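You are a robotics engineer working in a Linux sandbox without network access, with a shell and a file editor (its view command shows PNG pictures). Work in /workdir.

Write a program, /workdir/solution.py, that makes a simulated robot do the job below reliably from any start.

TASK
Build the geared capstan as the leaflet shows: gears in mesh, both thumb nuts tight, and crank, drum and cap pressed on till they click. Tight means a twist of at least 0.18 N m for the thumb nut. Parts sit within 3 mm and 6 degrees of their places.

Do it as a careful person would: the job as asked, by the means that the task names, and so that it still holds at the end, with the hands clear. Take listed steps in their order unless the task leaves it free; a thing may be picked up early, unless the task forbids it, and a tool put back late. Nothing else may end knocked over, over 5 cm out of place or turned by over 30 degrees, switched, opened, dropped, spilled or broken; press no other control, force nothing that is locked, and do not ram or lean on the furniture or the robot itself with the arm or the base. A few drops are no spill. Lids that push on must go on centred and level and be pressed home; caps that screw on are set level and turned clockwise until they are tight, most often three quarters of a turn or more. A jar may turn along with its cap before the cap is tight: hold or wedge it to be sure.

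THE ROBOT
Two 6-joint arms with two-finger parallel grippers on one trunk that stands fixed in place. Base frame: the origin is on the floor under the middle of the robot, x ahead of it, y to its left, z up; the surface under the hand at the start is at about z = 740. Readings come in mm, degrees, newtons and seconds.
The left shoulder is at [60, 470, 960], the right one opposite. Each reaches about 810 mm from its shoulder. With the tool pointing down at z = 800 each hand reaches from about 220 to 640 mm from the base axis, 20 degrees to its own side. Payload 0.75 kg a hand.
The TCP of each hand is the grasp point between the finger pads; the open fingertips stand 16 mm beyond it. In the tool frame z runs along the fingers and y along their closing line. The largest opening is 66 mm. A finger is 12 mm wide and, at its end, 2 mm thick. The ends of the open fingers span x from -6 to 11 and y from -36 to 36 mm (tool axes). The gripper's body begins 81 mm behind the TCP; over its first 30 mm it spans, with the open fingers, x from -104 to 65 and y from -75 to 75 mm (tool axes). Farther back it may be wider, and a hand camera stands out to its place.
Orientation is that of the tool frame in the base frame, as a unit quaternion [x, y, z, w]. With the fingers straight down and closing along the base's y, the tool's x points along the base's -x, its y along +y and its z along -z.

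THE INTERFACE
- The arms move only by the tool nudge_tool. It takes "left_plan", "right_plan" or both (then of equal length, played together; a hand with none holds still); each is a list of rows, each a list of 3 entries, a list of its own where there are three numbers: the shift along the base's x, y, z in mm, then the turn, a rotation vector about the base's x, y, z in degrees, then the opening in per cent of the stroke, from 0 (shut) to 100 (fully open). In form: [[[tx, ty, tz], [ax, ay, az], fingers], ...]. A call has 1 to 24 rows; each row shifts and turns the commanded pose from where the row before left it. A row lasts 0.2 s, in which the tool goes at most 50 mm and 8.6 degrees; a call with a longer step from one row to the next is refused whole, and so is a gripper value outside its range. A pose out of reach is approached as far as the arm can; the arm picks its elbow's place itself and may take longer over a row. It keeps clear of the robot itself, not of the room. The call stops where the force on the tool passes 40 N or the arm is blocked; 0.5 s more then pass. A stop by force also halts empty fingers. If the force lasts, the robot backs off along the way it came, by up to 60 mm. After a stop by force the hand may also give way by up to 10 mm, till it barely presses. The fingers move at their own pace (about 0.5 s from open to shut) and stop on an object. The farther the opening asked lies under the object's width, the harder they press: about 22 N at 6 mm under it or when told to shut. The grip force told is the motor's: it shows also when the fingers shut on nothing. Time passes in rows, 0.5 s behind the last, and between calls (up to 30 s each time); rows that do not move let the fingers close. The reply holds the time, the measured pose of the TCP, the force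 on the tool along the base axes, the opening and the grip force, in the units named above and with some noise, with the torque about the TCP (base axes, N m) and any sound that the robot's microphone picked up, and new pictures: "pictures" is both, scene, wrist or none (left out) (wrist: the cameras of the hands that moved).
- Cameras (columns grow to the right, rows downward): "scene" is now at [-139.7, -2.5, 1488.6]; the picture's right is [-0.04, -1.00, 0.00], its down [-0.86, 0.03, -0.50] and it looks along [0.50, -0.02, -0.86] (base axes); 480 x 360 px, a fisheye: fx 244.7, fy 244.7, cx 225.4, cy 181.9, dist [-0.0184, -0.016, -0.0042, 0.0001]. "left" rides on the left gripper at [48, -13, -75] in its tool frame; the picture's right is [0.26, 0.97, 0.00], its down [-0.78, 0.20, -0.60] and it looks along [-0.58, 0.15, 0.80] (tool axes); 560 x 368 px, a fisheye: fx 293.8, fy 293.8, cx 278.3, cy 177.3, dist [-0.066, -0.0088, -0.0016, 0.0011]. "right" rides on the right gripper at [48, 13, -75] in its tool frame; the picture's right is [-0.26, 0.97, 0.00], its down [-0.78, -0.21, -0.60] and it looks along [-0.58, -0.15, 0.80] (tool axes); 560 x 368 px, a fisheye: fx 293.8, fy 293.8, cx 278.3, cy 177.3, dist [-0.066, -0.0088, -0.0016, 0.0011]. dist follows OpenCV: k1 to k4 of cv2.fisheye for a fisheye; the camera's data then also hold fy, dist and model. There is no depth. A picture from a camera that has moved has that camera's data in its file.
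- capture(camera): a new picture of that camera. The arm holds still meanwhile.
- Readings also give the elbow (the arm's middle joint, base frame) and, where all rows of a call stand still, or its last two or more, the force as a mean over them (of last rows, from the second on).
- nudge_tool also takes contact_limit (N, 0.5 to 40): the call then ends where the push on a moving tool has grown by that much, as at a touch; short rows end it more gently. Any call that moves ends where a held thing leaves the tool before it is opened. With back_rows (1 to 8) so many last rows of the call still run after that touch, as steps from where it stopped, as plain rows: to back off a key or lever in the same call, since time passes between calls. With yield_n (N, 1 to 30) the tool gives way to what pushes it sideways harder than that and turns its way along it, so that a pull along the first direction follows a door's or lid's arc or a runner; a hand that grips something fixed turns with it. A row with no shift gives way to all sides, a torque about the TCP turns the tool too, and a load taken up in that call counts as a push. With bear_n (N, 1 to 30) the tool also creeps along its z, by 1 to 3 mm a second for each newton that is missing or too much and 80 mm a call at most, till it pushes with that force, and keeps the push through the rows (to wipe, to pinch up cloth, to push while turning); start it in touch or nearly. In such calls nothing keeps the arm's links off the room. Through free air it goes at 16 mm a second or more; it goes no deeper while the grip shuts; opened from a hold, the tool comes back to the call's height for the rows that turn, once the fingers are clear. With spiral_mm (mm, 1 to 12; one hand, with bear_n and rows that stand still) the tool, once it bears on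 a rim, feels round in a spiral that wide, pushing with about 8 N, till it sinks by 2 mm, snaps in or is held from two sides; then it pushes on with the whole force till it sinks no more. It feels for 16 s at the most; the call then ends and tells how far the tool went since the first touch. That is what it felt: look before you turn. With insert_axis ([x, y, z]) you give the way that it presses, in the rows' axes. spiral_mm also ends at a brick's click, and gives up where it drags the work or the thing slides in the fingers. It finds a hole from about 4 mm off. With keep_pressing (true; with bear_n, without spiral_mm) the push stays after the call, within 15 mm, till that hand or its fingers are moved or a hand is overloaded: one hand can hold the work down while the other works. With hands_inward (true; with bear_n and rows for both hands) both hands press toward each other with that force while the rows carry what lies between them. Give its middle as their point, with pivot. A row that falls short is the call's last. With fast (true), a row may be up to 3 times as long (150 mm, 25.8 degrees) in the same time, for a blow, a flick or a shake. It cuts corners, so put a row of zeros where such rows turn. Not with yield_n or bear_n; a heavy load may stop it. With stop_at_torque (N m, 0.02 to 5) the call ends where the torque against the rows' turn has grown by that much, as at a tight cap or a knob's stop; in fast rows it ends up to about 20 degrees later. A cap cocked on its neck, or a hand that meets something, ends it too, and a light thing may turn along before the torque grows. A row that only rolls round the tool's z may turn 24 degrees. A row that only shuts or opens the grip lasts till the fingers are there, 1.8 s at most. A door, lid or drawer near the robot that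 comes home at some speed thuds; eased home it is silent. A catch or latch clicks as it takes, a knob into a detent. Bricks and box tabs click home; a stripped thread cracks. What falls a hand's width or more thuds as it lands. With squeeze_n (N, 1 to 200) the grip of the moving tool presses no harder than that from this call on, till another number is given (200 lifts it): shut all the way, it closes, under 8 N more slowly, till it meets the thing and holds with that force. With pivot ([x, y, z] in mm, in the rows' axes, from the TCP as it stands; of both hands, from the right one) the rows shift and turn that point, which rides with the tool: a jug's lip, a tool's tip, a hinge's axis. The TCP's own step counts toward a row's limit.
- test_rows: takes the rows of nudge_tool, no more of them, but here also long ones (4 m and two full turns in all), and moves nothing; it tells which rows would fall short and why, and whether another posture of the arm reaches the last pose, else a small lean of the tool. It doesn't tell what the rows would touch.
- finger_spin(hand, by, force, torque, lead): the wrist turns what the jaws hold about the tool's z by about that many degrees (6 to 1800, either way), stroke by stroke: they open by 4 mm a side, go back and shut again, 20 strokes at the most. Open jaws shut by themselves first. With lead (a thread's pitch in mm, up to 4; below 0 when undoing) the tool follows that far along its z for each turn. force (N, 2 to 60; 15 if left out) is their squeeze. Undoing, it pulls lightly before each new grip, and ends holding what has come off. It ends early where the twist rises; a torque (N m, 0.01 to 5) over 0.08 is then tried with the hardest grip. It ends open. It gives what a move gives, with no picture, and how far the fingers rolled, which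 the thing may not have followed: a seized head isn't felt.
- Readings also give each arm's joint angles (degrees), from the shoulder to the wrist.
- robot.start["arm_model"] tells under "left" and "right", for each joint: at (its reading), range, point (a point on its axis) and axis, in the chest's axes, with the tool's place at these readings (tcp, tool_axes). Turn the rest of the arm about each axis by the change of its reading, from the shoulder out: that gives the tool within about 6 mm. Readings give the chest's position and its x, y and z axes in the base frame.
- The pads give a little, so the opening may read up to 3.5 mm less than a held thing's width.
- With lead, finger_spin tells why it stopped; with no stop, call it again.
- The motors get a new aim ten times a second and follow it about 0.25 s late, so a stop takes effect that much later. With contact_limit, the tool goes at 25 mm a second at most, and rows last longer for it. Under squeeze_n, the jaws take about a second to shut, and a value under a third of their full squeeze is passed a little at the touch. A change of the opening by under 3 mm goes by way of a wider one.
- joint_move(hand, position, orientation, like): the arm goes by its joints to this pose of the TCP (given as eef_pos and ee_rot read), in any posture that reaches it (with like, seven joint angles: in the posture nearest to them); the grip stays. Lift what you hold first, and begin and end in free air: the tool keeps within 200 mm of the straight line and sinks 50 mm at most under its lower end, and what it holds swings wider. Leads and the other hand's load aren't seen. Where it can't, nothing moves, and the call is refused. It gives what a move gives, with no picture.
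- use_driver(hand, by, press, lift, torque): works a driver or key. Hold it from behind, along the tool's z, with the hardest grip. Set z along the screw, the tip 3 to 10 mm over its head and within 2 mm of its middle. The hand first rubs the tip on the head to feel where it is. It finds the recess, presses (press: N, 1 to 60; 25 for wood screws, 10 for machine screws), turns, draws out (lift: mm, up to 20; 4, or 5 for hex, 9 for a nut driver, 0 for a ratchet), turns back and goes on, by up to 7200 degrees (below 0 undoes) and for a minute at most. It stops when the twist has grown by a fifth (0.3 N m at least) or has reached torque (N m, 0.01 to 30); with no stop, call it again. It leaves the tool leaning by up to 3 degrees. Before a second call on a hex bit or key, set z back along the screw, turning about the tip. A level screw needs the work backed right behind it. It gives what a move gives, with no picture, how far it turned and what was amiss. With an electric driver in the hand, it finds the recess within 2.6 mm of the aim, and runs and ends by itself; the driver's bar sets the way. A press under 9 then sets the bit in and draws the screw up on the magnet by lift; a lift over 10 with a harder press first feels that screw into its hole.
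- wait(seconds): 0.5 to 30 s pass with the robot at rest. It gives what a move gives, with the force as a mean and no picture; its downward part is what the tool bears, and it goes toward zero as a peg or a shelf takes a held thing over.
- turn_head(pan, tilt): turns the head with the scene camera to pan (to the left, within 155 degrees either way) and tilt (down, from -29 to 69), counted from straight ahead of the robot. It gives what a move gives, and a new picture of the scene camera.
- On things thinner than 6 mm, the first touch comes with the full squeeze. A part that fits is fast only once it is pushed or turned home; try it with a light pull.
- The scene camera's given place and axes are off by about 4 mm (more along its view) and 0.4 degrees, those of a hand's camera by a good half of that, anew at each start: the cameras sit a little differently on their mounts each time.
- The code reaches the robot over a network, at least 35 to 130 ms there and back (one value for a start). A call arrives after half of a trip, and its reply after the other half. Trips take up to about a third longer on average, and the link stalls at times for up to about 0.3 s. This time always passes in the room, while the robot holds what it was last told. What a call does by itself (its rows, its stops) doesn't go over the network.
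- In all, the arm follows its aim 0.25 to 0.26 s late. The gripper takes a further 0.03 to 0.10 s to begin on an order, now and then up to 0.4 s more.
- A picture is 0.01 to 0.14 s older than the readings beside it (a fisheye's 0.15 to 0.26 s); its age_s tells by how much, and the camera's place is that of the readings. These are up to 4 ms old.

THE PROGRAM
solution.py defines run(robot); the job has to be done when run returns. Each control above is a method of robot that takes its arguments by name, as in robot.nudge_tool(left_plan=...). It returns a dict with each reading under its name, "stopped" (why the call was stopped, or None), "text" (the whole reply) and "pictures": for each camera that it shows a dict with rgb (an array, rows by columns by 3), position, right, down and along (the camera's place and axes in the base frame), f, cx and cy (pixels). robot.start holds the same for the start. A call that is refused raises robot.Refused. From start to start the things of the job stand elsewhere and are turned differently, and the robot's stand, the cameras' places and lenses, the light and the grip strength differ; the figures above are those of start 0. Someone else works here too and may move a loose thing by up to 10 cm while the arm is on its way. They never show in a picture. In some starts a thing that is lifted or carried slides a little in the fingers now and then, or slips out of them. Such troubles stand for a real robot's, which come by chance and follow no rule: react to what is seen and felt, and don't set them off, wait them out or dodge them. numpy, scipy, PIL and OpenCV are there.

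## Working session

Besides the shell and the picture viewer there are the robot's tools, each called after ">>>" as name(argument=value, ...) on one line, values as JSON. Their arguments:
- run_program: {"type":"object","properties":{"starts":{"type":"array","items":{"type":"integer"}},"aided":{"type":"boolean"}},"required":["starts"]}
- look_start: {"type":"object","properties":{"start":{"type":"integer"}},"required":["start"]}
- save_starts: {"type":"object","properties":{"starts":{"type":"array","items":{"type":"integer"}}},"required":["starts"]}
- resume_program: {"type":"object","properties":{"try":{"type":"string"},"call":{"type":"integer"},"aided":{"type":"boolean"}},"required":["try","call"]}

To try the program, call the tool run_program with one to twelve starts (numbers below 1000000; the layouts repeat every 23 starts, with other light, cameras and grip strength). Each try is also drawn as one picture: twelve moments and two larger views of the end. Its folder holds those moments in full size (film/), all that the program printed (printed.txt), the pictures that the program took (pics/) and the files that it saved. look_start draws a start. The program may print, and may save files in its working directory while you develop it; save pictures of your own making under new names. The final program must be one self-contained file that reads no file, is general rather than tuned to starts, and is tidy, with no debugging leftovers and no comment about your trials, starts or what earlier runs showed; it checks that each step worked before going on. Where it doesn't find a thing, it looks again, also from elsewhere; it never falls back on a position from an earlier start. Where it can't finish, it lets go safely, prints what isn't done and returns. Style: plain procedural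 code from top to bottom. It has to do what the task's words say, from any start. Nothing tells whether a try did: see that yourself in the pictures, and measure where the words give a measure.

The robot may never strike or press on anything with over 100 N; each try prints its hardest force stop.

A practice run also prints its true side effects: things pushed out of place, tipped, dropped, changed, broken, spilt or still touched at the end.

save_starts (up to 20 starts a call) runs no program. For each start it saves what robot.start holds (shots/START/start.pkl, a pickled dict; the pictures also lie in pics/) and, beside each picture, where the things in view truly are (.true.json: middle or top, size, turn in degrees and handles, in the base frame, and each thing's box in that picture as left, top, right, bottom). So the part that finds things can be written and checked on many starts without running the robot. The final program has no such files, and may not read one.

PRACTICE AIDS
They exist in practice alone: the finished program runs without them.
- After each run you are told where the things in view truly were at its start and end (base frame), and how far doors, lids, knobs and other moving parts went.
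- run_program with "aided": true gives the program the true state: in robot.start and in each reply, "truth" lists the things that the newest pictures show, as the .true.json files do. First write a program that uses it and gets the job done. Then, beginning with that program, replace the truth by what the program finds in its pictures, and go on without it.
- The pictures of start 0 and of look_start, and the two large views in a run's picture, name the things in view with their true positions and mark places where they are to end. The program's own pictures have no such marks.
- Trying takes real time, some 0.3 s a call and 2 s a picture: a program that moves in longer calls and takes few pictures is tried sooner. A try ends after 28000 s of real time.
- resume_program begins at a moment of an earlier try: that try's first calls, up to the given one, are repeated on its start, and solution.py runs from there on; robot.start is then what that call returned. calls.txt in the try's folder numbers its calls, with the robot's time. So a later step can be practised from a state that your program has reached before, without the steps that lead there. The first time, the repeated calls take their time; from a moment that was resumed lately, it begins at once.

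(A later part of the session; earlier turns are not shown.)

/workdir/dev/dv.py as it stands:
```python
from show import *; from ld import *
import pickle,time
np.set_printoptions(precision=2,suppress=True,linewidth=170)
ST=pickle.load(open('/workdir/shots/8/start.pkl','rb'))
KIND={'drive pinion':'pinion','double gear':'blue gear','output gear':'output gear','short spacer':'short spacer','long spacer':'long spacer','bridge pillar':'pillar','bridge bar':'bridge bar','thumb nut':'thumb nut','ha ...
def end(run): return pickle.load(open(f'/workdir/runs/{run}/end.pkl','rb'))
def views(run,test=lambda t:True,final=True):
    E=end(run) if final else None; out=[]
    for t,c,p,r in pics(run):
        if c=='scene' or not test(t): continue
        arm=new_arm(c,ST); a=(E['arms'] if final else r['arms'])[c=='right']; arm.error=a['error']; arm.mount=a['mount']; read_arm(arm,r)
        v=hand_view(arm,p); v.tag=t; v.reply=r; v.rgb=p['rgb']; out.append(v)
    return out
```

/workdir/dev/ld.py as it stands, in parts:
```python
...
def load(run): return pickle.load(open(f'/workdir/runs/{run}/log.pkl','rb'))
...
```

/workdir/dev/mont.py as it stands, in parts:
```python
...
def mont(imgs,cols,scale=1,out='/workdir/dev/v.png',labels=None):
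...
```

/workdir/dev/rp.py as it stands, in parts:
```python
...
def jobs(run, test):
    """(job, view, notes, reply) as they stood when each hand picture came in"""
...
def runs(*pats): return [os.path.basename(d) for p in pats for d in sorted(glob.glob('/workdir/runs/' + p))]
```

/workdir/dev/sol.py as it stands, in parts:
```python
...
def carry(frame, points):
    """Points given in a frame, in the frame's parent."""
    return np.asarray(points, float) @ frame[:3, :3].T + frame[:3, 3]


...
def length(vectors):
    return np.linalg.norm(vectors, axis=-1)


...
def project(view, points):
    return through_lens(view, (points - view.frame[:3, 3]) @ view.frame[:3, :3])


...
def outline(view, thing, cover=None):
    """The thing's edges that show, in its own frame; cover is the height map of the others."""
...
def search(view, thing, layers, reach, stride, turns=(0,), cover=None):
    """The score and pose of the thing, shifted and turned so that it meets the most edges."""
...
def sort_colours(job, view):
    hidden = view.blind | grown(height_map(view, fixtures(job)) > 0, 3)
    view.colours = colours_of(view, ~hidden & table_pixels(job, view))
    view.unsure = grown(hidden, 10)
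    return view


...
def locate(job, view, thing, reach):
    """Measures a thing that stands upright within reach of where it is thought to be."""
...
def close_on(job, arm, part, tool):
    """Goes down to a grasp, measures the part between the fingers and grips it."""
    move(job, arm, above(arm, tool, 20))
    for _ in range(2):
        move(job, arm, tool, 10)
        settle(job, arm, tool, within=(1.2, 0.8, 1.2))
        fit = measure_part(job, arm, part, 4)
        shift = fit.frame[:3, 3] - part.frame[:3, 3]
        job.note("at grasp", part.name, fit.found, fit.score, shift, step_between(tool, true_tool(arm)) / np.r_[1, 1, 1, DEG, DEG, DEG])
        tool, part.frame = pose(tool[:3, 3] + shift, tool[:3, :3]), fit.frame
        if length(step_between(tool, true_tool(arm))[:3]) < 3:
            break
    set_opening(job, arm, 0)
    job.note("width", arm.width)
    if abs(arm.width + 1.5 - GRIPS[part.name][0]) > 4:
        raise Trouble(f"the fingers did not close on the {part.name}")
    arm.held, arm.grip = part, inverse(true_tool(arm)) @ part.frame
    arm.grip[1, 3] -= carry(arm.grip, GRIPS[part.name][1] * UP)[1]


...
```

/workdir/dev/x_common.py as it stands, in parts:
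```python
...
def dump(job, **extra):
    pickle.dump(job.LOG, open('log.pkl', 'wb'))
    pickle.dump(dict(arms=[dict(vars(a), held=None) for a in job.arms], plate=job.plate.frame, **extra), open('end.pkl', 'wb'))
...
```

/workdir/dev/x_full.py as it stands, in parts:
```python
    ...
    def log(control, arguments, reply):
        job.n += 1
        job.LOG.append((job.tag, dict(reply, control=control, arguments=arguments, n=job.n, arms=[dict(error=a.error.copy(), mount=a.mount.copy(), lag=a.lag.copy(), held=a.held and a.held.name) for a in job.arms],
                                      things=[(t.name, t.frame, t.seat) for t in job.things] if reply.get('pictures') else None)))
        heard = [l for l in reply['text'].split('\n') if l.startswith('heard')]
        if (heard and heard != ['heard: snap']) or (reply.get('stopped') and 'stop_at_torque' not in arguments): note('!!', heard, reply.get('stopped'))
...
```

View /workdir/dev/v.png

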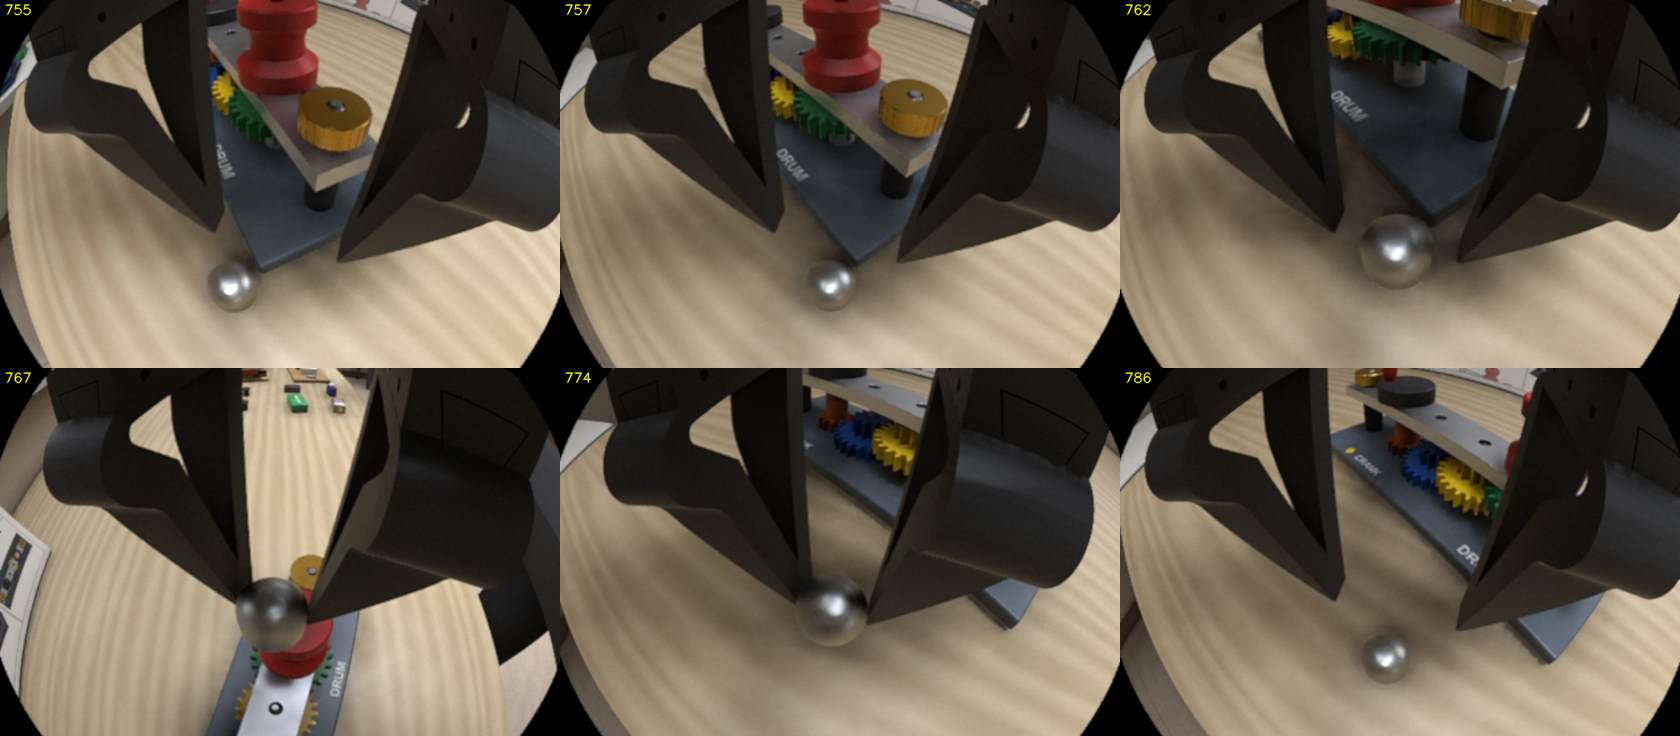

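```bash
cd /workdir/dev; cat rp.py; cat ld.py | head -40; for d in ../runs/03[358]_*; do echo $(basename $d) $(grep -E "(hover|at grasp|held|on pin) cap" $d/notes.txt | sed -E 's/^\[[0-9]+\] (hover|at grasp|held|on pin) cap ([0-9.]+).*/\1 \2/; s/at grasp/G/; s/hover/| H/; s/held/h/; s/on pin/P/'); done
```

```text
from dv import *
import re, glob, os
def notes(run):
    N = {}
    for line in open(f'/workdir/runs/{run}/notes.txt'):
        m = re.match(r'\[(\d+)\] (.*)', line)
        if m: N.setdefault(int(m[1]), []).append(m[2])
    return N
class FakeRobot: start = ST
def jobs(run, test):
    """(job, view, notes, reply) as they stood when each hand picture came in"""
    N = notes(run); E = load(run)
    for t, r in E:
        for c, p in (r.get('pictures') or {}).items():
            if c == 'scene' or not test(t, ' ; '.join(N.get(r['n'], []))) or not r.get('things'): continue
            job = new_job(FakeRobot); job.note = lambda *a: None; job.table = np.ones(GRID.shape[:2], bool)
            for th, (name, frame, seat) in zip(job.things, r["things"]): th.name, th.frame, th.seat = name, frame, seat
            for arm, a in zip(job.arms, r['arms']):
                arm.error, arm.mount = a['error'], a['mount']; read_arm(arm, r)
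                if a['held']:
                    arm.held = min((th for th in job.parts if th.name == a['held'] and th.frame is not None), key=lambda th: length(th.frame[:3, 3] - true_tool(arm)[:3, 3]))
                    arm.grip = inverse(true_tool(arm)) @ arm.held.frame
            v = hand_view(job.arms[c == 'right'], p); v.n = r['n']; v.tag = t
            yield job, v, N.get(r['n'], []), r
def runs(*pats): return [os.path.basename(d) for p in pats for d in sorted(glob.glob('/workdir/runs/' + p))]
import pickle,numpy as np,cv2
def load(run): return pickle.load(open(f'/workdir/runs/{run}/log.pkl','rb'))
def pics(run,tags=None):
    o=[]
    for t,r in load(run):
        for c,p in (r.get('pictures') or {}).items():
            if tags is None or t in tags: o.append((t,c,p,r))
    return o
def bgr(p,rot=True):
    i=np.ascontiguousarray(p['rgb'][...,::-1])
    return cv2.rotate(i,cv2.ROTATE_180) if rot else i
033_start460 | H 0.54 G 0.49 h 0.9 | H 0.72 G 0.48 h 0.85 P 0.83
033_start461 | H 0.73 G 0.56 h 0.98 | H 0.63 G 0.76 h 0.8 P 0.79
033_start462 | H 0.56 G 0.56 h 0.94 | H 0.39 G 0.7 h 0.91 P 0.77
033_start463
033_start464 | H 0.35 G 0.2 h 0.93 | H 0.67 G 0.48 h 0.91 P 0.77
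033_start465 | H 0.45 G 0.71 h 0.86 P 0.88
033_start466 | H 0.42 | H 0.55 G 0.58 G 0.51 h 0.62 | H 0.0 | H 0.61 G 0.48 h 0.87 P 0.65
033_start467 | H 0.81 G 0.77 h 0.89 | H 0.29 G 0.12 h 0.94 P 0.81
033_start468 | H 0.36 G 0.63 G 0.43 h 0.81 | H 0.52 G 0.75 h 0.85 P 0.88
033_start469 | H 0.84 G 0.42 h 0.86 | H 0.6 G 0.66 h 0.94 P 0.89
033_start470 | H 0.49 G 0.72 h 0.73 | H 0.5 G 0.48 h 0.81 P 0.81
033_start471
035_start463 | H 0.4 G 0.6 h 0.96 | H 0.48 G 0.58 h 0.84 P 0.73
035_start472 | H 0.62 G 0.63 h 1.0 | H 0.69 G 0.66 h 0.84 P 0.75
035_start473 | H 0.42 G 0.66 h 0.37 | H 0.47 G 0.49 | H 0.29 G 0.48 h 0.85 P 0.56
035_start474 | H 0.36 G 0.69 h 0.92 | H 0.68 G 0.53 h 0.85 P 0.88
035_start475 | H 0.6 G 0.68 h 0.56 | H 0.39 G 0.62 h 0.86 P 0.83
035_start476 | H 0.59 G 0.52 h 0.91 | H 0.45 G 0.65 h 0.91 P 0.87
035_start477 | H 0.51 G 0.76 h 0.9 | H 0.69 G 0.65 h 0.91 P 0.9
035_start478 | H 0.86 G 0.54 h 0.87 | H 0.3 G 0.52 G 0.7 h 0.77 P 0.87
035_start479 | H 0.57 G 0.6 h 0.73 | H 0.46 G 0.72 h 0.84 P 0.65
035_start480 | H 0.62 G 0.65 h 0.76 | H 0.54 G 0.67 h 0.9 P 0.77
035_start481 | H 0.51 G 0.56 h 0.89 P 0.85
035_start482 | H 0.67 G 0.29 h 0.9 | H 0.56 G 0.55 h 0.94 P 0.81
038_start464 | H 0.32 G 0.23 h 1.0 | H 0.44 G 0.53 h 0.8 P 0.69
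038_start471 | H 0.16 | H 0.23 G 0.22 h 0.21 h 0.17 | H 0.7 | H 0.27 G 0.61 G 0.5 h 0.93 P 0.85
038_start479 | H 0.56 G 0.56 h 0.74 | H 0.62 G 0.67 h 0.91 P 0.67
038_start481 | H 0.57 G 0.56 h 0.9 P 0.84
```

```bash
cd /workdir/dev; cat mont.py; cat > capv.py <<'E'
from rp import *
import pickle
data=[]
for run in runs('033_*','035_*','038_*'):
    for job,v,N,r in jobs(run, lambda t,n: re.search(r'(hover|at grasp|held) cap',n)):
        T=[t for t in r['truth'] if t['name']=='drum cap']
        if not T: continue
        kind=re.search(r'(hover|at grasp|held) cap',' '.join(N))[1]
        v=sort_colours(job,v)
        data.append((run,r['n'],kind,job,v,T[0]))
        job.note=None
pickle.dump(data,open('/tmp/capdata.pkl','wb')); print(len(data))
E
python3 capv.py; cat > capw.py <<'E'
from rp import *
from mont import mont
data=pickle.load(open('/tmp/capdata.pkl','rb'))
ims=[];lab=[]
sel=[d for d in data if d[2]!='held'][int(sys.argv[1])::int(sys.argv[2])][:28]
for run,n,kind,job,v,T in sel:
    job.note=lambda *a:None
    cap=[p for p in job.parts if p.name=='cap'][0]
    fit=locate(job,v,cap,16 if kind=='hover' else 4)
    c=project(v,carry(fit.frame,[0,0,8])); R=48
    im=cv2.getRectSubPix(v.image,(2*R,2*R),tuple(map(float,c))); im=cv2.resize(np.clip(im,0,255).astype(np.uint8)[...,::-1],None,fx=2.5,fy=2.5,interpolation=cv2.INTER_CUBIC).copy()
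    p,_=outline(v,Record(name='cap',frame=fit.frame))
    for q in project(v,carry(fit.frame,p))[::2]: cv2.circle(im,tuple(np.round((q-c+R)*2.5).astype(int)),1,(0,0,255),-1)
    ims.append(cv2.rotate(im,cv2.ROTATE_180)); lab.append('%s %d %.2f'%(run[-3:],n,fit.found))
mont(ims,7,1,labels=lab)
E
sed -i '1a import sys' capw.py; python3 capw.py 0 3
```

```text
import sys,cv2,numpy as np
def mont(imgs,cols,scale=1,out='/workdir/dev/v.png',labels=None):
    ims=[]
    for k,i in enumerate(imgs):
        if isinstance(i,str): i=cv2.imread(i)
        i=cv2.resize(i,None,fx=scale,fy=scale,interpolation=cv2.INTER_CUBIC if scale>1 else cv2.INTER_AREA)
        if labels: cv2.putText(i,str(labels[k]),(4,14),0,0.45,(0,255,255),1,cv2.LINE_AA)
        ims.append(i)
    H=max(i.shape[0] for i in ims); W=max(i.shape[1] for i in ims)
    rows=(len(ims)+cols-1)//cols
    o=np.zeros((rows*H,cols*W,3),np.uint8)
    for k,i in enumerate(ims): o[k//cols*H:k//cols*H+i.shape[0],k%cols*W:k%cols*W+i.shape[1]]=i
    cv2.imwrite(out,o)
158
```

View /workdir/dev/v.png

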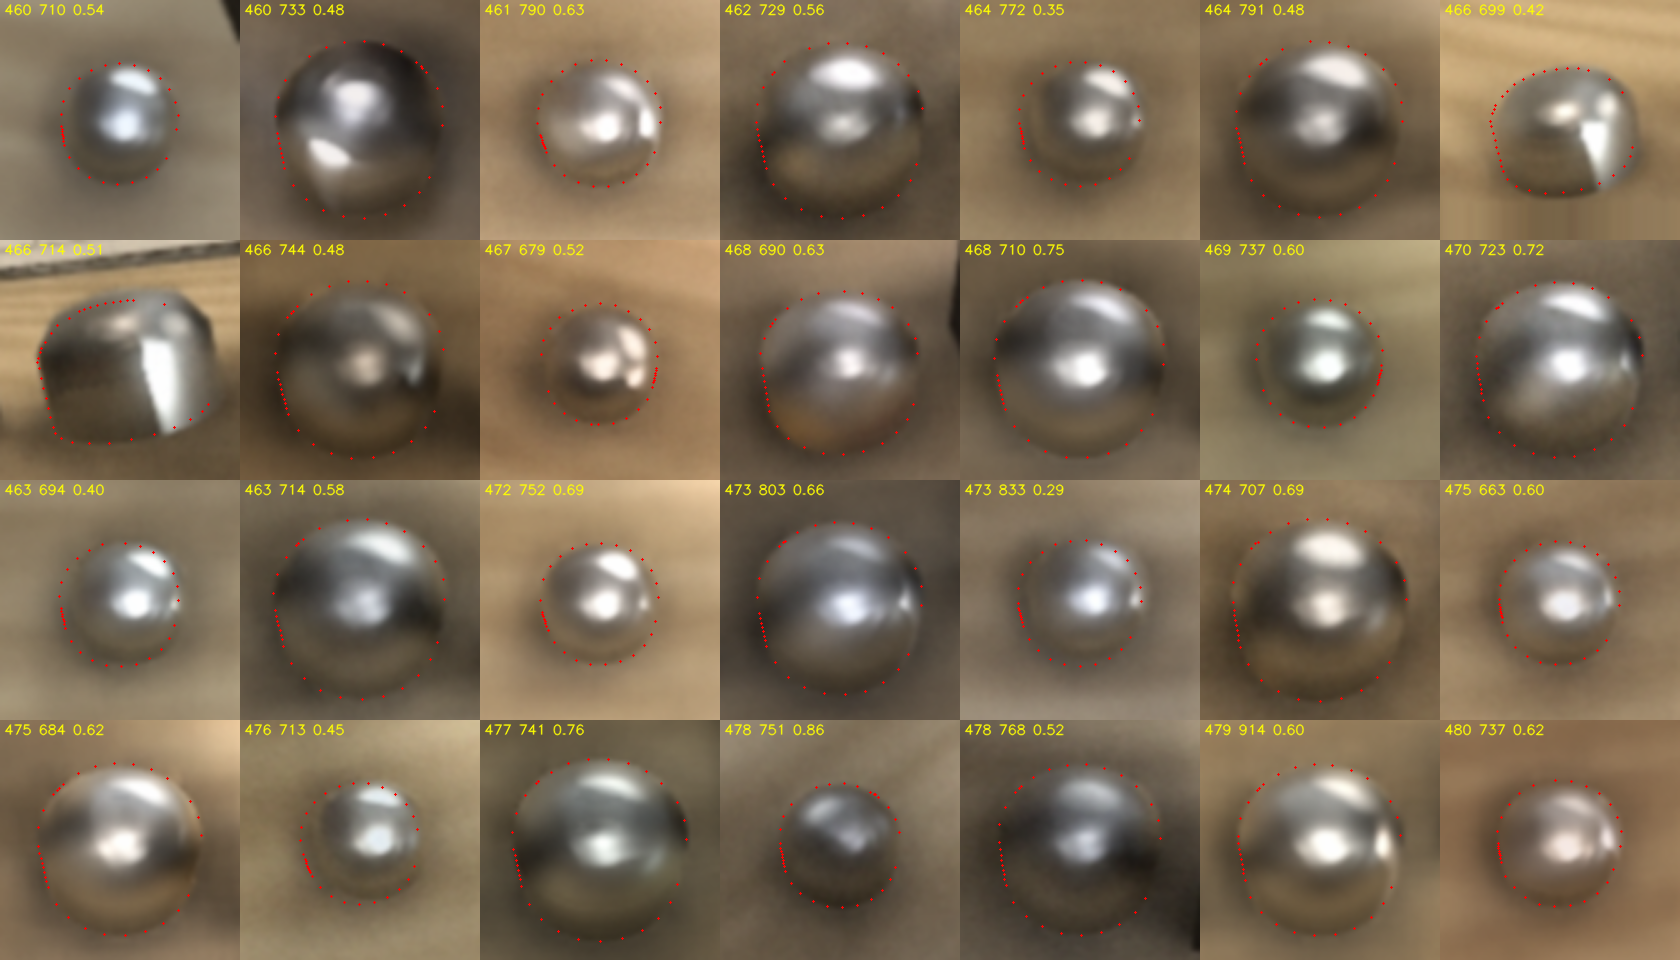

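```bash
cd /workdir/dev; cat > capx.py <<'E'
from rp import *
import sol
data=pickle.load(open('/tmp/capdata.pkl','rb'))
rng=np.random.default_rng(0)
res={}
variants=[('g1',lambda i:i),('g2',lambda i:2*i),('g3',lambda i:3*i),('log',lambda i:200*np.log(i+10)),('log300',lambda i:300*np.log(i+10)),('clip',lambda i:2.5*np.minimum(i,170))]
rows=[]
for run,n,kind,job,v,T in data:
    if kind=='held': continue
    job.note=lambda *a:None
    cap=[p for p in job.parts if p.name=='cap'][0]
    if length(cap.frame[:2,3]-T['centre'][:2])>20: continue
    o=[]
    for name,f in variants:
        w=Record(**{**vars(v),'image':f(v.image).astype(np.float32)})
        fit=locate(job,w,cap,16 if kind=='hover' else 4)
        o.append(np.r_[fit.frame[:2,3]-T['centre'][:2],fit.found,fit.score])
    rows.append((run,n,kind,np.array(o)))
pickle.dump(rows,open('/tmp/caprows.pkl','wb'))
E=[]
for run,n,kind,o in rows:
    ref=np.median(np.vstack([q[3][:,:2] for q in rows if q[0]==run and abs(q[1]-n)<9]),axis=0)
    e=length(o[:,:2]-ref); E.append(e)
    if e.max()>1.8: print(run,n,kind,e,o[:,2])
E=np.array(E); print([v[0] for v in variants]); print('mean',E.mean(0),'>2',(E>2).sum(0),len(E)); print('found',np.mean([o[:,2] for *_,o in rows],0),np.min([o[:,2] for *_,o in rows],0))
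E
python3 capx.py
```

```text
033_start460 733 at grasp [0.11 6.38 6.34 6.26 6.29 6.33] [0.48 0.38 0.36 0.42 0.47 0.33]
033_start462 741 hover [2.29 5.32 5.46 5.44 5.09 5.13] [0.39 0.5  0.51 0.47 0.54 0.56]
033_start464 772 hover [0.11 2.13 2.19 2.01 2.21 2.12] [0.35 0.55 0.69 0.64 0.64 0.56]
033_start467 685 at grasp [2.4  2.28 2.29 0.31 2.34 2.34] [0.12 0.41 0.39 0.77 0.48 0.49]
033_start468 683 hover [2.53 2.46 0.04 0.1  0.12 0.03] [0.36 0.57 0.59 0.57 0.59 0.59]
035_start472 740 at grasp [0.91 1.41 1.66 1.85 1.83 1.61] [0.63 0.71 0.71 0.77 0.77 0.73]
035_start474 703 hover [0.01 2.17 2.65 1.94 1.93 1.76] [0.36 0.41 0.47 0.45 0.48 0.43]
035_start476 713 hover [2.42 2.41 0.11 0.06 0.05 0.12] [0.45 0.57 0.63 0.55 0.62 0.67]
035_start478 754 at grasp [0.75 0.76 0.78 6.15 0.73 0.78] [0.54 0.66 0.69 0.34 0.71 0.68]
035_start478 765 hover [3.41 2.96 2.95 2.95 3.05 2.95] [0.3  0.44 0.44 0.47 0.49 0.42]
035_start479 926 hover [0.45 0.26 0.28 1.92 1.9  1.25] [0.46 0.53 0.62 0.5  0.51 0.54]
038_start464 726 hover [0.3  2.36 2.16 1.9  1.93 1.13] [0.44 0.54 0.51 0.55 0.55 0.42]
038_start471 757 hover [6.61 6.61 6.61 6.56 6.56 6.61] [0.58 0.66 0.67 0.77 0.8  0.66]
038_start471 762 at grasp [6.93 6.45 6.5  6.58 3.99 6.5 ] [0.22 0.24 0.3  0.38 0.42 0.31]
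038_start471 788 hover [3.77 2.79 0.11 2.98 2.93 2.87] [0.27 0.4  0.6  0.45 0.45 0.38]
['g1', 'g2', 'g3', 'log', 'log300', 'clip']
mean [0.62 0.74 0.67 0.73 0.68 0.67] >2 [ 8 12  9  8  8  8] 107
found [0.55 0.66 0.68 0.69 0.71 0.68] [0.12 0.24 0.27 0.32 0.36 0.31]
```

```bash
cd /workdir; ls; ls src dev; wc -l src/*; cat dev/final.py
```

```text
__pycache__
dev
pics
runs
shots
solution.py
src
start0
dev:
a.py
ba1.pkl
ba1.py
baseline_030.py
build.sh
cam.py
cap1.py
cap2.py
cap3.py
capv.py
capw.py
capx.py
col0.py
cover.py
dv.py
ed.py
edge0.py
exp1.py
exp2.py
exp3.py
exp4.py
exp5.py
explib.py
final.py
fing.pkl
fing0.py
fing1.py
fing2.py
fing3.py
fric.py
fric2.py
fric3.py
fric4.py
hid1.py
id0.py
id1.py
id2.py
id3.py
kin.py
lay.py
ld.py
lf0.py
lf1.py
mont.py
moved.py
nips.py
notes.txt
nutc.py
nutc2.py
nutc3.py
nutf.py
nutp.py
nutr.py
nutv.py
pj.py
pl.py
play.py
plot.py
prof0.py
prof1.py
prof2.py
pv.py
q.py
recal.py
res.sh
rp.py
sc0.py
seat1.py
show.py
sk.py
slab.py
slab2.py
slides.py
slips.py
sol.py
src_023
src_030
st0.py
t1.py
t2.py
t3.py
tb0.py
tight.py
tm.py
tools_layout.py
tr.py
v.png
v2.png
x_close.py
x_common.py
x_curve.py
x_curve2.py
x_flip.py
x_full.py
x_ins.py
x_j.py
x_survey.py
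x_sv.py
x_tq.py

src:
10_head.py
20_arm.py
30_shapes.py
40_sight.py
42_colour.py
45_travel.py
47_scene.py
50_calibrate.py
60_measure.py
65_survey.py
70_handling.py
75_plate.py
80_build.py
90_main.py
  108 src/10_head.py
  223 src/20_arm.py
  101 src/30_shapes.py
  232 src/40_sight.py
   55 src/42_colour.py
  111 src/45_travel.py
   88 src/47_scene.py
  122 src/50_calibrate.py
  184 src/60_measure.py
  179 src/65_survey.py
  268 src/70_handling.py
  108 src/75_plate.py
  222 src/80_build.py
  101 src/90_main.py
 2102 total
"""builds the stripped solution.py from src/"""
import glob, re, ast, builtins, sys
s = ''.join(open(f).read() for f in sorted(glob.glob('/workdir/src/*.py')))
out = []
for line in s.split('\n'):
    t = line.strip()
    if t.startswith(('job.note(', 'job.log(', 'job.mark(', 'tell(')): continue
    out.append(line)
s = '\n'.join(out)
s = re.sub(r'^( +)r = (bear\(.*,)\n    ', r'\1\2\n', s, flags=re.M)
s = re.sub(r'^( +)r = bear', r'\1bear', s, flags=re.M)
s = re.sub(r'\n{4,}', '\n\n\n', s).rstrip('\n') + '\n'
open('/workdir/solution.py', 'w').write(s)
tree = ast.parse(s)
for n, l in enumerate(s.split('\n'), 1):
    if len(l) > 100 or l != l.rstrip(): print('long/space', n, l)
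    if re.search(r'truth|note\b.*\(|pickle|open\(', l): print('dev?', n, l)
loads = [n.id for n in ast.walk(tree) if isinstance(n, ast.Name) and isinstance(n.ctx, ast.Load)]
top = set()
for n in tree.body:
    if isinstance(n, (ast.FunctionDef, ast.ClassDef)): top.add(n.name)
    elif isinstance(n, ast.Assign): top |= {x.id for t in n.targets for x in ast.walk(t) if isinstance(x, ast.Name)}
    elif isinstance(n, (ast.Import, ast.ImportFrom)): top |= {a.asname or a.name for a in n.names}
print('unused', sorted(top - set(loads) - {'run'}))
for f in tree.body:
    if isinstance(f, ast.FunctionDef):
        st = {n.id for n in ast.walk(f) if isinstance(n, ast.Name) and isinstance(n.ctx, ast.Store)} | {a.arg for a in ast.walk(f) if isinstance(a, ast.arg)} | {n.name for n in ast.walk(f) if isinstance(n, (ast.FunctionDef, ast.ExceptHandler)) and n is not f and n.name}
        ld = {n.id for n in ast.walk(f) if isinstance(n, ast.Name) and isinstance(n.ctx, ast.Load)}
        if st - ld - {'_'}: print('unused local', f.name, st - ld - {'_'})
        if ld - st - top - set(dir(builtins)): print('UNDEFINED', f.name, ld - st - top - set(dir(builtins)))
        if st & top: print('shadows', f.name, st & top)
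print(len(s.split('\n')), 'lines')
```

```bash
cd /workdir; cat src/60_measure*; cat src/70_handling*
```

```text
# ---------------------------------------------------------------- measuring things

# For things that are not round: the range of turns to search through, and the step, in degrees.
TURNS = {"pinion": (30, 3), "blue gear": (30, 2.5), "yellow gear": (30, 2.5),
         "output gear": (15, 2.5), "crank": (360, 12), "bridge bar": (13.5, 1.5),
         "nut on edge": (180, 10)}
COLOURS = {"short spacer": [PALE], "long spacer": [PALE], "pinion": [ORANGE], "blue gear": [BLUE],
           "yellow gear": [YELLOW], "output gear": [GREEN], "pillar": [DARK], "bridge bar": [PALE],
           "crank": [DARK, RED], "drum": [RED], "cap": [PALE, DARK], "thumb nut": [YELLOW, PALE],
           "upturned nut": [YELLOW, PALE], "nut on edge": [YELLOW, PALE]}
# The ways a thumb nut can rest, with weights for the edges found: those of its collar are faint.
NUT_RESTS = {"thumb nut": 1.0, "upturned nut": 1.38, "nut on edge": 1.0}


def placed(job):
    return [thing for thing in job.things if thing.frame is not None]


def fixtures(job):
    """The leaflet, the plate and what is built on it."""
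    return [job.leaflet, job.plate] + [part for part in job.parts if part.seat is not None]


def sort_colours(job, view):
    hidden = view.blind | grown(height_map(view, fixtures(job)) > 0, 3)
    view.colours = colours_of(view, ~hidden & table_pixels(job, view))
    view.unsure = grown(hidden, 10)
    return view


def inspect(job, arm):
    return sort_colours(job, look(job, arm))


def turns_of(thing):
    period, step = TURNS.get(thing.name, (1, 1))
    return np.arange(-(period // step // 2), period / step / 2) * step * DEG


def cover_for(job, view, thing):
    """The height map of the other things that may hide some of this one."""
    others = [other for other in placed(job) if other.frame is not thing.frame
              and length(other.frame[:2, 3] - thing.frame[:2, 3]) < 200]
    return height_map(view, others)


def inside_and_around(view, thing):
    inside = height_map(view, [thing]) > 0
    return inside, grown(inside, 7) & ~grown(inside, 2)


def likeness(view, thing):
    """From 0 to 1, how well the thing's colours fill its outline, with bare wood around it."""
    inside, around = (view.colours[mask] for mask in inside_and_around(view, thing))
    share = np.isin(inside, COLOURS[thing.name]).sum() / (np.sum(inside != HIDDEN) + 10)
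    bare = 1 - np.sum(around > WOOD) / (np.sum(around != HIDDEN) + 10)
    if thing.name == "cap":  # its flanks mirror the wood
        share = np.interp(share, (0, 0.33, 0.55, 1), (0, 0.9, 0.9, 0.3))
    return share * bare ** 3


def search_by_colour(view, thing, reach):
    """The thing's pose, shifted so that its outline best encloses a patch of its colours."""
    shifts, scores = level_shifts(reach, 1.5), 0
    middle = carry(thing.frame, skin(thing)).mean(axis=0)
    moves = project(view, middle + shifts) - project(view, middle)
    own = np.isin(view.colours, COLOURS[thing.name]) * 1.0 - (view.colours == WOOD)
    for sign, mask in zip((1, -1), inside_and_around(view, thing)):
        pixels = np.argwhere(mask)[::mask.sum() // 400 + 1, ::-1]
        scores += sign * pick(own, pixels + moves[:, None]).sum(axis=1) / (len(pixels) + 1)
    return nudged(thing.frame, np.r_[shifts[scores.argmax()], 0, 0, 0])


def locate(job, view, thing, reach):
    """Measures a thing that stands upright within reach of where it is thought to be."""
    cover, turns, layers = cover_for(job, view, thing), turns_of(thing), edge_layers(view, 1)

    def starts():
        if reach > 4:
            yield search_by_colour(view, thing, reach)
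            yield search(view, thing, edge_layers(view, 2), reach, 2, turns[::2], cover)[1]
        yield search(view, thing, layers, reach, 1, turns[::2], cover)[1]

    fits = []
    for frame in starts():
        guess = Record(name=thing.name, frame=frame)
        guess.frame = search(view, guess, layers, 3, 1, turns, cover)[1]
        fit = fit_thing(view, guess, spread((4, 4, 0.8), (0.3, 0.3, 4)), (3, 2, 1.5), cover)
        fit.likeness = likeness(view, Record(name=thing.name, frame=fit.frame))
        fit.score = fit.found * fit.likeness
        fits.append(fit)
        if fit.score > 0.6:
            break
    return max(fits, key=lambda fit: fit.score)


def measure_part(job, arm, part, reach):
    """Measures a part; from an upright hand, it is also seen in which way a loose nut rests."""
    view = inspect(job, arm)
    fit = locate(job, view, part, reach)
    if part.name in NUT_RESTS and part.seat is None and tilt_of(true_tool(arm)) > 170 * DEG:
        others = [(name, locate(job, view, Record(name=name, frame=part.frame), reach))
                  for name in NUT_RESTS if name != part.name]
        job.note("rests", part.name, fit.found, fit.score, [(name, round(float(other.found), 2), round(float(other.score), 2)) for name, other in others])
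        name, other = max(others, key=lambda pair: NUT_RESTS[pair[0]] * pair[1].found)
        if (NUT_RESTS[name] * other.found > 1.1 * NUT_RESTS[part.name] * fit.found
                and other.score > 0.25):
            part.name, part.frame = name, upright_on_table(other.frame)
            raise Trouble("the thumb nut rests in another way than was thought")
    return fit


def measure_held(view):
    """Measures how the part sits between the fingers, which centre it along their closing line."""
    arm = view.arm
    part, tool = arm.held, true_tool(arm)
    pads, axes = carry(tool, [1, 0, 10]), np.kron(np.eye(2), tool[:3, :3])
    lever = np.eye(6)
    lever[:3, 3:] = np.cross(np.eye(3), part.frame[:3, 3] - pads).T
    doubt = lever @ axes @ spread((1.5, 0.3, 1.5), (0.7, 3, 4)) @ axes.T @ lever.T
    best = fit_thing(view, part, doubt, (8, 5, 3, 2, 1.5))
    if best.found < 0.55:  # it may have slid or swung
        layers = edge_layers(view, 1)
        for drop, swing in product((0, 5), np.array([0, -10, 10]) * DEG):
            swung = nudged(pose(pads), np.r_[-drop * UP, swing * tool[:3, 1]]) @ pose(-pads)
            guess = Record(name=part.name, frame=swung @ part.frame)
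            guess.frame = search(view, guess, layers, 7, 1)[1]
            fit = fit_thing(view, guess, 4 * doubt, (3, 2, 1.5), expected=part.frame)
            if fit.found > best.found + 0.1:
                best = fit
    return best


def put_plate(job, frame):
    job.plate.frame = frame
    for part in job.parts:
        if part.seat is not None:
            part.frame = frame @ part.seat


def on_plate(job, frame):
    return inverse(job.plate.frame) @ frame


def fit_plate(job, view, slack):
    """Fits the plate, which may have slid by about so many mm, around what is built on it."""
    plate = job.plate
    cover = cover_for(job, view, plate)
    doubt = camera_doubt(view, plate.frame, 1, 0.25) + spread((slack, slack, 0), (0, 0, slack / 3))
    windows = (30, 20, 10, 5) if slack > 5 else (10, 5)
    rough = fit_thing(view, plate, doubt, windows, cover, contrast=PLATE_CONTRAST).frame
    fit = fit_thing(view, Record(name=plate.name, frame=rough), doubt, (2.5, 1.5), cover,
                    plate.frame)
    job.note("plate", fit.found, fit.least_found, fit.extent, step_between(job.plate.frame, fit.frame) / np.r_[1, 1, 1, DEG, DEG, DEG])
    return fit


def measure_plate(job, view):
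    """Measures the plate from close by, where the arm's last errors then cancel out."""
    fit = fit_plate(job, view, 1.5)
    if fit.found < 0.6:
        raise Trouble("the bedplate is not where it was")
    put_plate(job, fit.frame)


def measure_on_pin(job, view, part, step):
    """Fits a part to its pin's line, at its seat or higher up; None if it is not there."""
    cover, layers = cover_for(job, view, part), edge_layers(view, 1)
    for heights in ([step.seat], np.arange(step.seat, step.tip, 2.5)):
        guesses = [Record(name=part.name, frame=job.plate.frame @ pose((0, step.y, height)))
                   for height in heights]
        frame = max((search(view, guess, layers, 1, 1, turns_of(part), cover) for guess in guesses),
                    key=lambda result: result[0])[1]
        expected = on_plate(job, frame)
        expected[:2, 3] = 0, step.y
        fit = fit_thing(view, Record(name=part.name, frame=frame),
                        spread((0.6, 0.6, 3), (0.7, 0.7, 4)), (3, 2, 1.5), cover,
                        job.plate.frame @ expected)
        job.note("on pin", part.name, fit.found, fit.extent, on_plate(job, fit.frame)[:3, 3] - [0, step.y, step.seat])
        if fit.found > 0.45 and fit.extent > 80:
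            return on_plate(job, fit.frame)
    return None


# ---------------------------------------------------------------- picking up and setting down

# Each part's width at the grip, and the heights of the grip's middle and of the fingertips.
GRIPS = {"short spacer": (15, 7, 2.5), "long spacer": (15, 13, 5), "pillar": (16, 22, 12),
         "pinion": (15.6, 32, 20), "blue gear": (26.6, 16, 11), "yellow gear": (26.6, 16, 11),
         "output gear": (15.6, 16, 11), "bridge bar": (30, 5.5, 2), "thumb nut": (26, 8, 2.5),
         "crank": (40, 7, 2), "drum": (33.7, 34, 20), "cap": (22, 4, 1.5),
         "upturned nut": (26, 5, 2), "nut on edge": (26, 12.9, 6), "stud": (5.7, 45, 36)}
PAD_X = 2.5  # the middle of the finger pads in the tool frame
HOVER = 42.0
MOST_LEAN = 56 * DEG
TIPPING_LEAN = 41 * DEG


def opening_for(part):
    return min(GRIPS[part.name][0] + 20, FULL_OPENING)


def grasp_pose(part, yaw, lean):
    _, middle, tips = GRIPS[part.name]
    axes = tool_axes(yaw, lean)
    tool = pose(part.frame[:3, 3] + middle * UP - axes @ [PAD_X, 0, 16 - middle + tips], axes)
    lowest = carry(tool, FINGER[0][:4])[:, 2].min()
    return raised(tool, max(part.frame[2, 3] + tips - lowest, 0))


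def grasp_yaws(part):
    """The pads lie along the bar, on two teeth each of a small gear, and on a nut's rim."""
    if part.name == "nut on edge":
        return [yaw_of(part.frame)]
    if part.name == "bridge bar":
        return yaw_of(part.frame) + np.array([90, 270]) * DEG
    if part.name in ("blue gear", "yellow gear"):
        return yaw_of(part.frame) + np.arange(15, 360, 30) * DEG
    return np.arange(0, 360, 10) * DEG


def above(arm, tool, height=HOVER):
    return drawn_in(arm, tool, tool[2, 3] + height, 0)


def room_for(arm, tool, points, columns):
    """The hand's clearance at a pose and on its way down to it."""
    if not reaches(arm, tool) or carry(tool, BODY_POINTS)[:, 2].min() < TABLE + 5:
        return -np.inf
    return min(clearance(carry(stop, points), columns)
               for stop in (tool, above(arm, tool, 20), above(arm, tool)))


def strain(arm, tool):
    """A cost for postures that are twisted, or so stretched that friction reads as a blow."""
    joints = readings_for(arm, tool) / DEG
    return (0.05 * abs(joints[5] + 40 * arm.side) + 0.1 * abs(joints[3])
            + np.interp(joints[2], (18, 38, 43, 48), (100, 45, 8, 0)) + 2 * max(0, joints[1] - 77))


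def plan_grasp(job, arm, part, most_lean, near=None):
    """The best grasp in reach: upright if it can be, clear of others, the wrist little rolled.

    An upturned nut is gripped with the hand leaning ahead, so that it can be tipped far.
    """
    columns, points = obstacles(job, part), hand_points(arm, opening_for(part), holding=False)
    leans = np.arange(0, most_lean + 1e-6, 4 * DEG)
    penalties = 2 * np.abs(leans - TIPPING_LEAN) if part.name == "upturned nut" else leans
    best = np.inf, None
    for (penalty, lean), yaw in product(sorted(zip(penalties / DEG, leans)), grasp_yaws(part)):
        if penalty > best[0]:
            break
        tool = grasp_pose(part, yaw, lean)
        room = room_for(arm, tool, points, columns)
        if room > 2:
            cost = penalty + 3 * max(14 - room, 0) + strain(arm, tool)
            if near is not None:
                cost += length(step_between(near, tool)[3:]) / DEG
            if cost < best[0]:
                best = cost, tool
    return best


def grasp_for(job, arm, part, most_lean=0.0, near=None):
    tool = plan_grasp(job, arm, part, most_lean, near)[1]
    if tool is None:
        raise Trouble(f"the {arm.name} hand has no way to grip the {part.name}")
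    return tool


def close_on(job, arm, part, tool):
    """Goes down to a grasp, measures the part between the fingers and grips it."""
    move(job, arm, above(arm, tool, 20))
    for _ in range(2):
        move(job, arm, tool, 10)
        settle(job, arm, tool, within=(1.2, 0.8, 1.2))
        fit = measure_part(job, arm, part, 4)
        shift = fit.frame[:3, 3] - part.frame[:3, 3]
        job.note("at grasp", part.name, fit.found, fit.score, shift, step_between(tool, true_tool(arm)) / np.r_[1, 1, 1, DEG, DEG, DEG])
        tool, part.frame = pose(tool[:3, 3] + shift, tool[:3, :3]), fit.frame
        if length(step_between(tool, true_tool(arm))[:3]) < 3:
            break
    set_opening(job, arm, 0)
    job.note("width", arm.width)
    if abs(arm.width + 1.5 - GRIPS[part.name][0]) > 4:
        raise Trouble(f"the fingers did not close on the {part.name}")
    arm.held, arm.grip = part, inverse(true_tool(arm)) @ part.frame
    arm.grip[1, 3] -= carry(arm.grip, GRIPS[part.name][1] * UP)[1]


def pick_up(job, arm, part, most_lean=0.0):
    """Measures the part from above, grips it and lifts it."""
    make_way(job, arm)
    arm.opening, tool = opening_for(part), grasp_for(job, arm, part, most_lean)
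    for reach in (16, 6, 6):
        travel(job, arm, above(arm, tool))
        fit = measure_part(job, arm, part, reach)
        job.note("hover", part.name, fit.found, fit.score, step_between(part.frame, fit.frame)[:3])
        if fit.score < 0.2 and fit.likeness < 0.6:
            raise lost(part, "is not where it was")
        part.frame = upright_on_table(fit.frame)
        before, tool = tool, grasp_for(job, arm, part, most_lean, tool)
        if length(step_between(before, tool)[:3]) < 6:
            break
    close_on(job, arm, part, tool)
    move(job, arm, above(arm, true_tool(arm), 30), 10)


def let_go(job, arm):
    """Takes the pressure off what the hand grips, opens and rises."""
    arm.held = None
    move(job, arm, true_tool(arm), touching=True)
    set_opening(job, arm, arm.width + 13)
    move(job, arm, above(arm, true_tool(arm)), 12)


def holding_at(arm, position, heading):
    """The tool pose, looking along heading, that holds its part upright with its foot here."""
    tool = inverse(arm.grip)
    tool = pose(position, turn((heading - heading_of(tool)) * UP)) @ tool
    return tool


def heading_of(tool):
    return np.arctan2(-tool[0, 1], tool[1, 1])


def plan_set_down(job, arm, keep_free):
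    """Where to put the held part so that the building arm gets at it as well as may be."""
    part, columns = arm.held, np.vstack([obstacles(job), *keep_free])
    points, radius = hand_points(arm, GRIPS[part.name][0] + 12), length(skin(part)[:, :2]).max()
    spots = GRID[::2, ::2][grown(job.table, -8)[::2, ::2]]
    spots = spots[length((spots - arm.shoulder)[:, :2]) < 730]
    room = np.array([clearance(spot[None], columns, 80) for spot in spots]) - radius
    costs = (0.5 * np.maximum(length((spots - job.builder.shoulder)[:, :2]) - 545, 0)
             + np.maximum(40 - room, 0) + 0.03 * length(spots - part.frame[:3, 3]))
    best = np.inf, None
    for index in sorted(np.flatnonzero(room > 14), key=lambda index: costs[index]):
        if costs[index] > best[0] - 15:
            break
        options = []
        for heading in np.arange(0, 360, 15) * DEG:
            tool = holding_at(arm, spots[index], heading)
            space = room_for(arm, tool, points, columns)
            if space > 5:
                options.append((costs[index] + 3 * max(14 - space, 0) + strain(arm, tool), tool))
        options.sort(key=lambda option: option[0])
        for cost, tool in options[:1 if len(grasp_yaws(part)) > 2 else None]:
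            if cost < best[0]:
                there = Record(name=part.name, frame=tool @ arm.grip)
                cost += min(plan_grasp(job, job.builder, there, 0)[0], 60)
                if cost < best[0]:
                    best = cost, tool
    if best[1] is None:
        raise Trouble(f"there is no free place for the {part.name}")
    return best[1]


def set_down(job, arm, keep_free=(), checked=True):
    """Stands the held part on the table, away from these columns too."""
    tool = plan_set_down(job, arm, keep_free)
    spot, heading = (tool @ arm.grip)[:3, 3], heading_of(tool)
    travel(job, arm, above(arm, tool, 25))
    if checked:
        check_grip(job, arm)
    tool = holding_at(arm, spot, heading)
    move(job, arm, raised(tool, 2), 8)
    for press in (1.5, 2.5, 3.5, 5):
        bear(job, arm, raised(tool, -1), press)
        if arm.held.frame[2, 3] < TABLE + 0.8:
            break
    part = arm.held
    job.note("set down", part.name, part.frame[:3, 3], tilt_of(part.frame) / DEG, press)
    let_go(job, arm)
    part.frame = upright_on_table(part.frame)


def tip_over(job, arm, keep_free):
    """Sets a fallen nut down on its rim with the hand leaning back, which turns it onwards.

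    From its head it comes onto its edge, with the collar ahead, and from there it falls upright.
    """
    nut, axes = arm.held, tool_axes(0, -TIPPING_LEAN).T
    middle = carry(arm.grip, GRIPS[nut.name][1] * UP)
    before, nut.name = nut.name, "nut on edge"
    arm.grip = pose(middle - GRIPS[nut.name][1] * axes @ UP, axes)
    set_down(job, arm, keep_free, checked=False)
    if before == "nut on edge":
        nut.name, nut.frame = nut.kind, nut.frame @ pose((8, 0, 0))


def check_grip(job, arm):
    """Looks how the held part sits in the fingers now, and returns the view."""
    view = look(job, arm)
    fit = measure_held(view)
    grip = inverse(true_tool(arm)) @ fit.frame
    job.note("held", arm.held.name, fit.found, step_between(arm.grip, grip) / np.r_[1, 1, 1, DEG, DEG, DEG])
    arm.grip, arm.held.frame = grip, fit.frame
    return view


def bring(job, part):
    """Moves a part, by either arm, until it is upright and the builder can grip it from above."""
    favour = 12
    for _ in range(5):
        if part.name == part.kind and plan_grasp(job, job.builder, part, 0)[0] < 45:
            return
        before = distance_from(job.builder.shoulder, part)
        if not move_part(job, part, favour=favour):
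            make_room(job, part)
        elif distance_from(job.builder.shoulder, part) > before - 30:
            favour = 200
    if part.name != part.kind:
        raise Trouble(f"the {part.kind} is not upright")


def distance_from(place, part):
    return np.inf if part.frame is None else length(part.frame[:3, 3] - place)


def move_part(job, part, keep_free=(), favour=12):
    """Moves a part by the arm that grips it best, the builder being favoured; False if none can."""
    costs = [plan_grasp(job, arm, part, MOST_LEAN)[0] - favour * (arm is job.builder)
             for arm in job.arms]
    if min(costs) == np.inf:
        return False
    arm = job.arms[np.argmin(costs)]
    pick_up(job, arm, part, MOST_LEAN)
    if part.name == part.kind:
        set_down(job, arm, keep_free)
    else:
        tip_over(job, arm, keep_free)
    return True


def make_room(job, part):
    """Moves the nearest loose neighbour that can be gripped well away from a part."""
    place = part.frame[:3, 3]
    others = [other for other in job.parts
              if other is not part and other.seat is None and distance_from(place, other) < 150]
    for other in sorted(others, key=lambda other: distance_from(place, other)):
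        if move_part(job, other, [(*place[:2], 1, 0, 0, 0, 70, TABLE + 1)]):
            return
    raise Trouble(f"neither hand has a way to grip the {part.name}")


def make_way(job, arm):
    for other in job.arms:
        if other is not arm:
            park(job, other)
```

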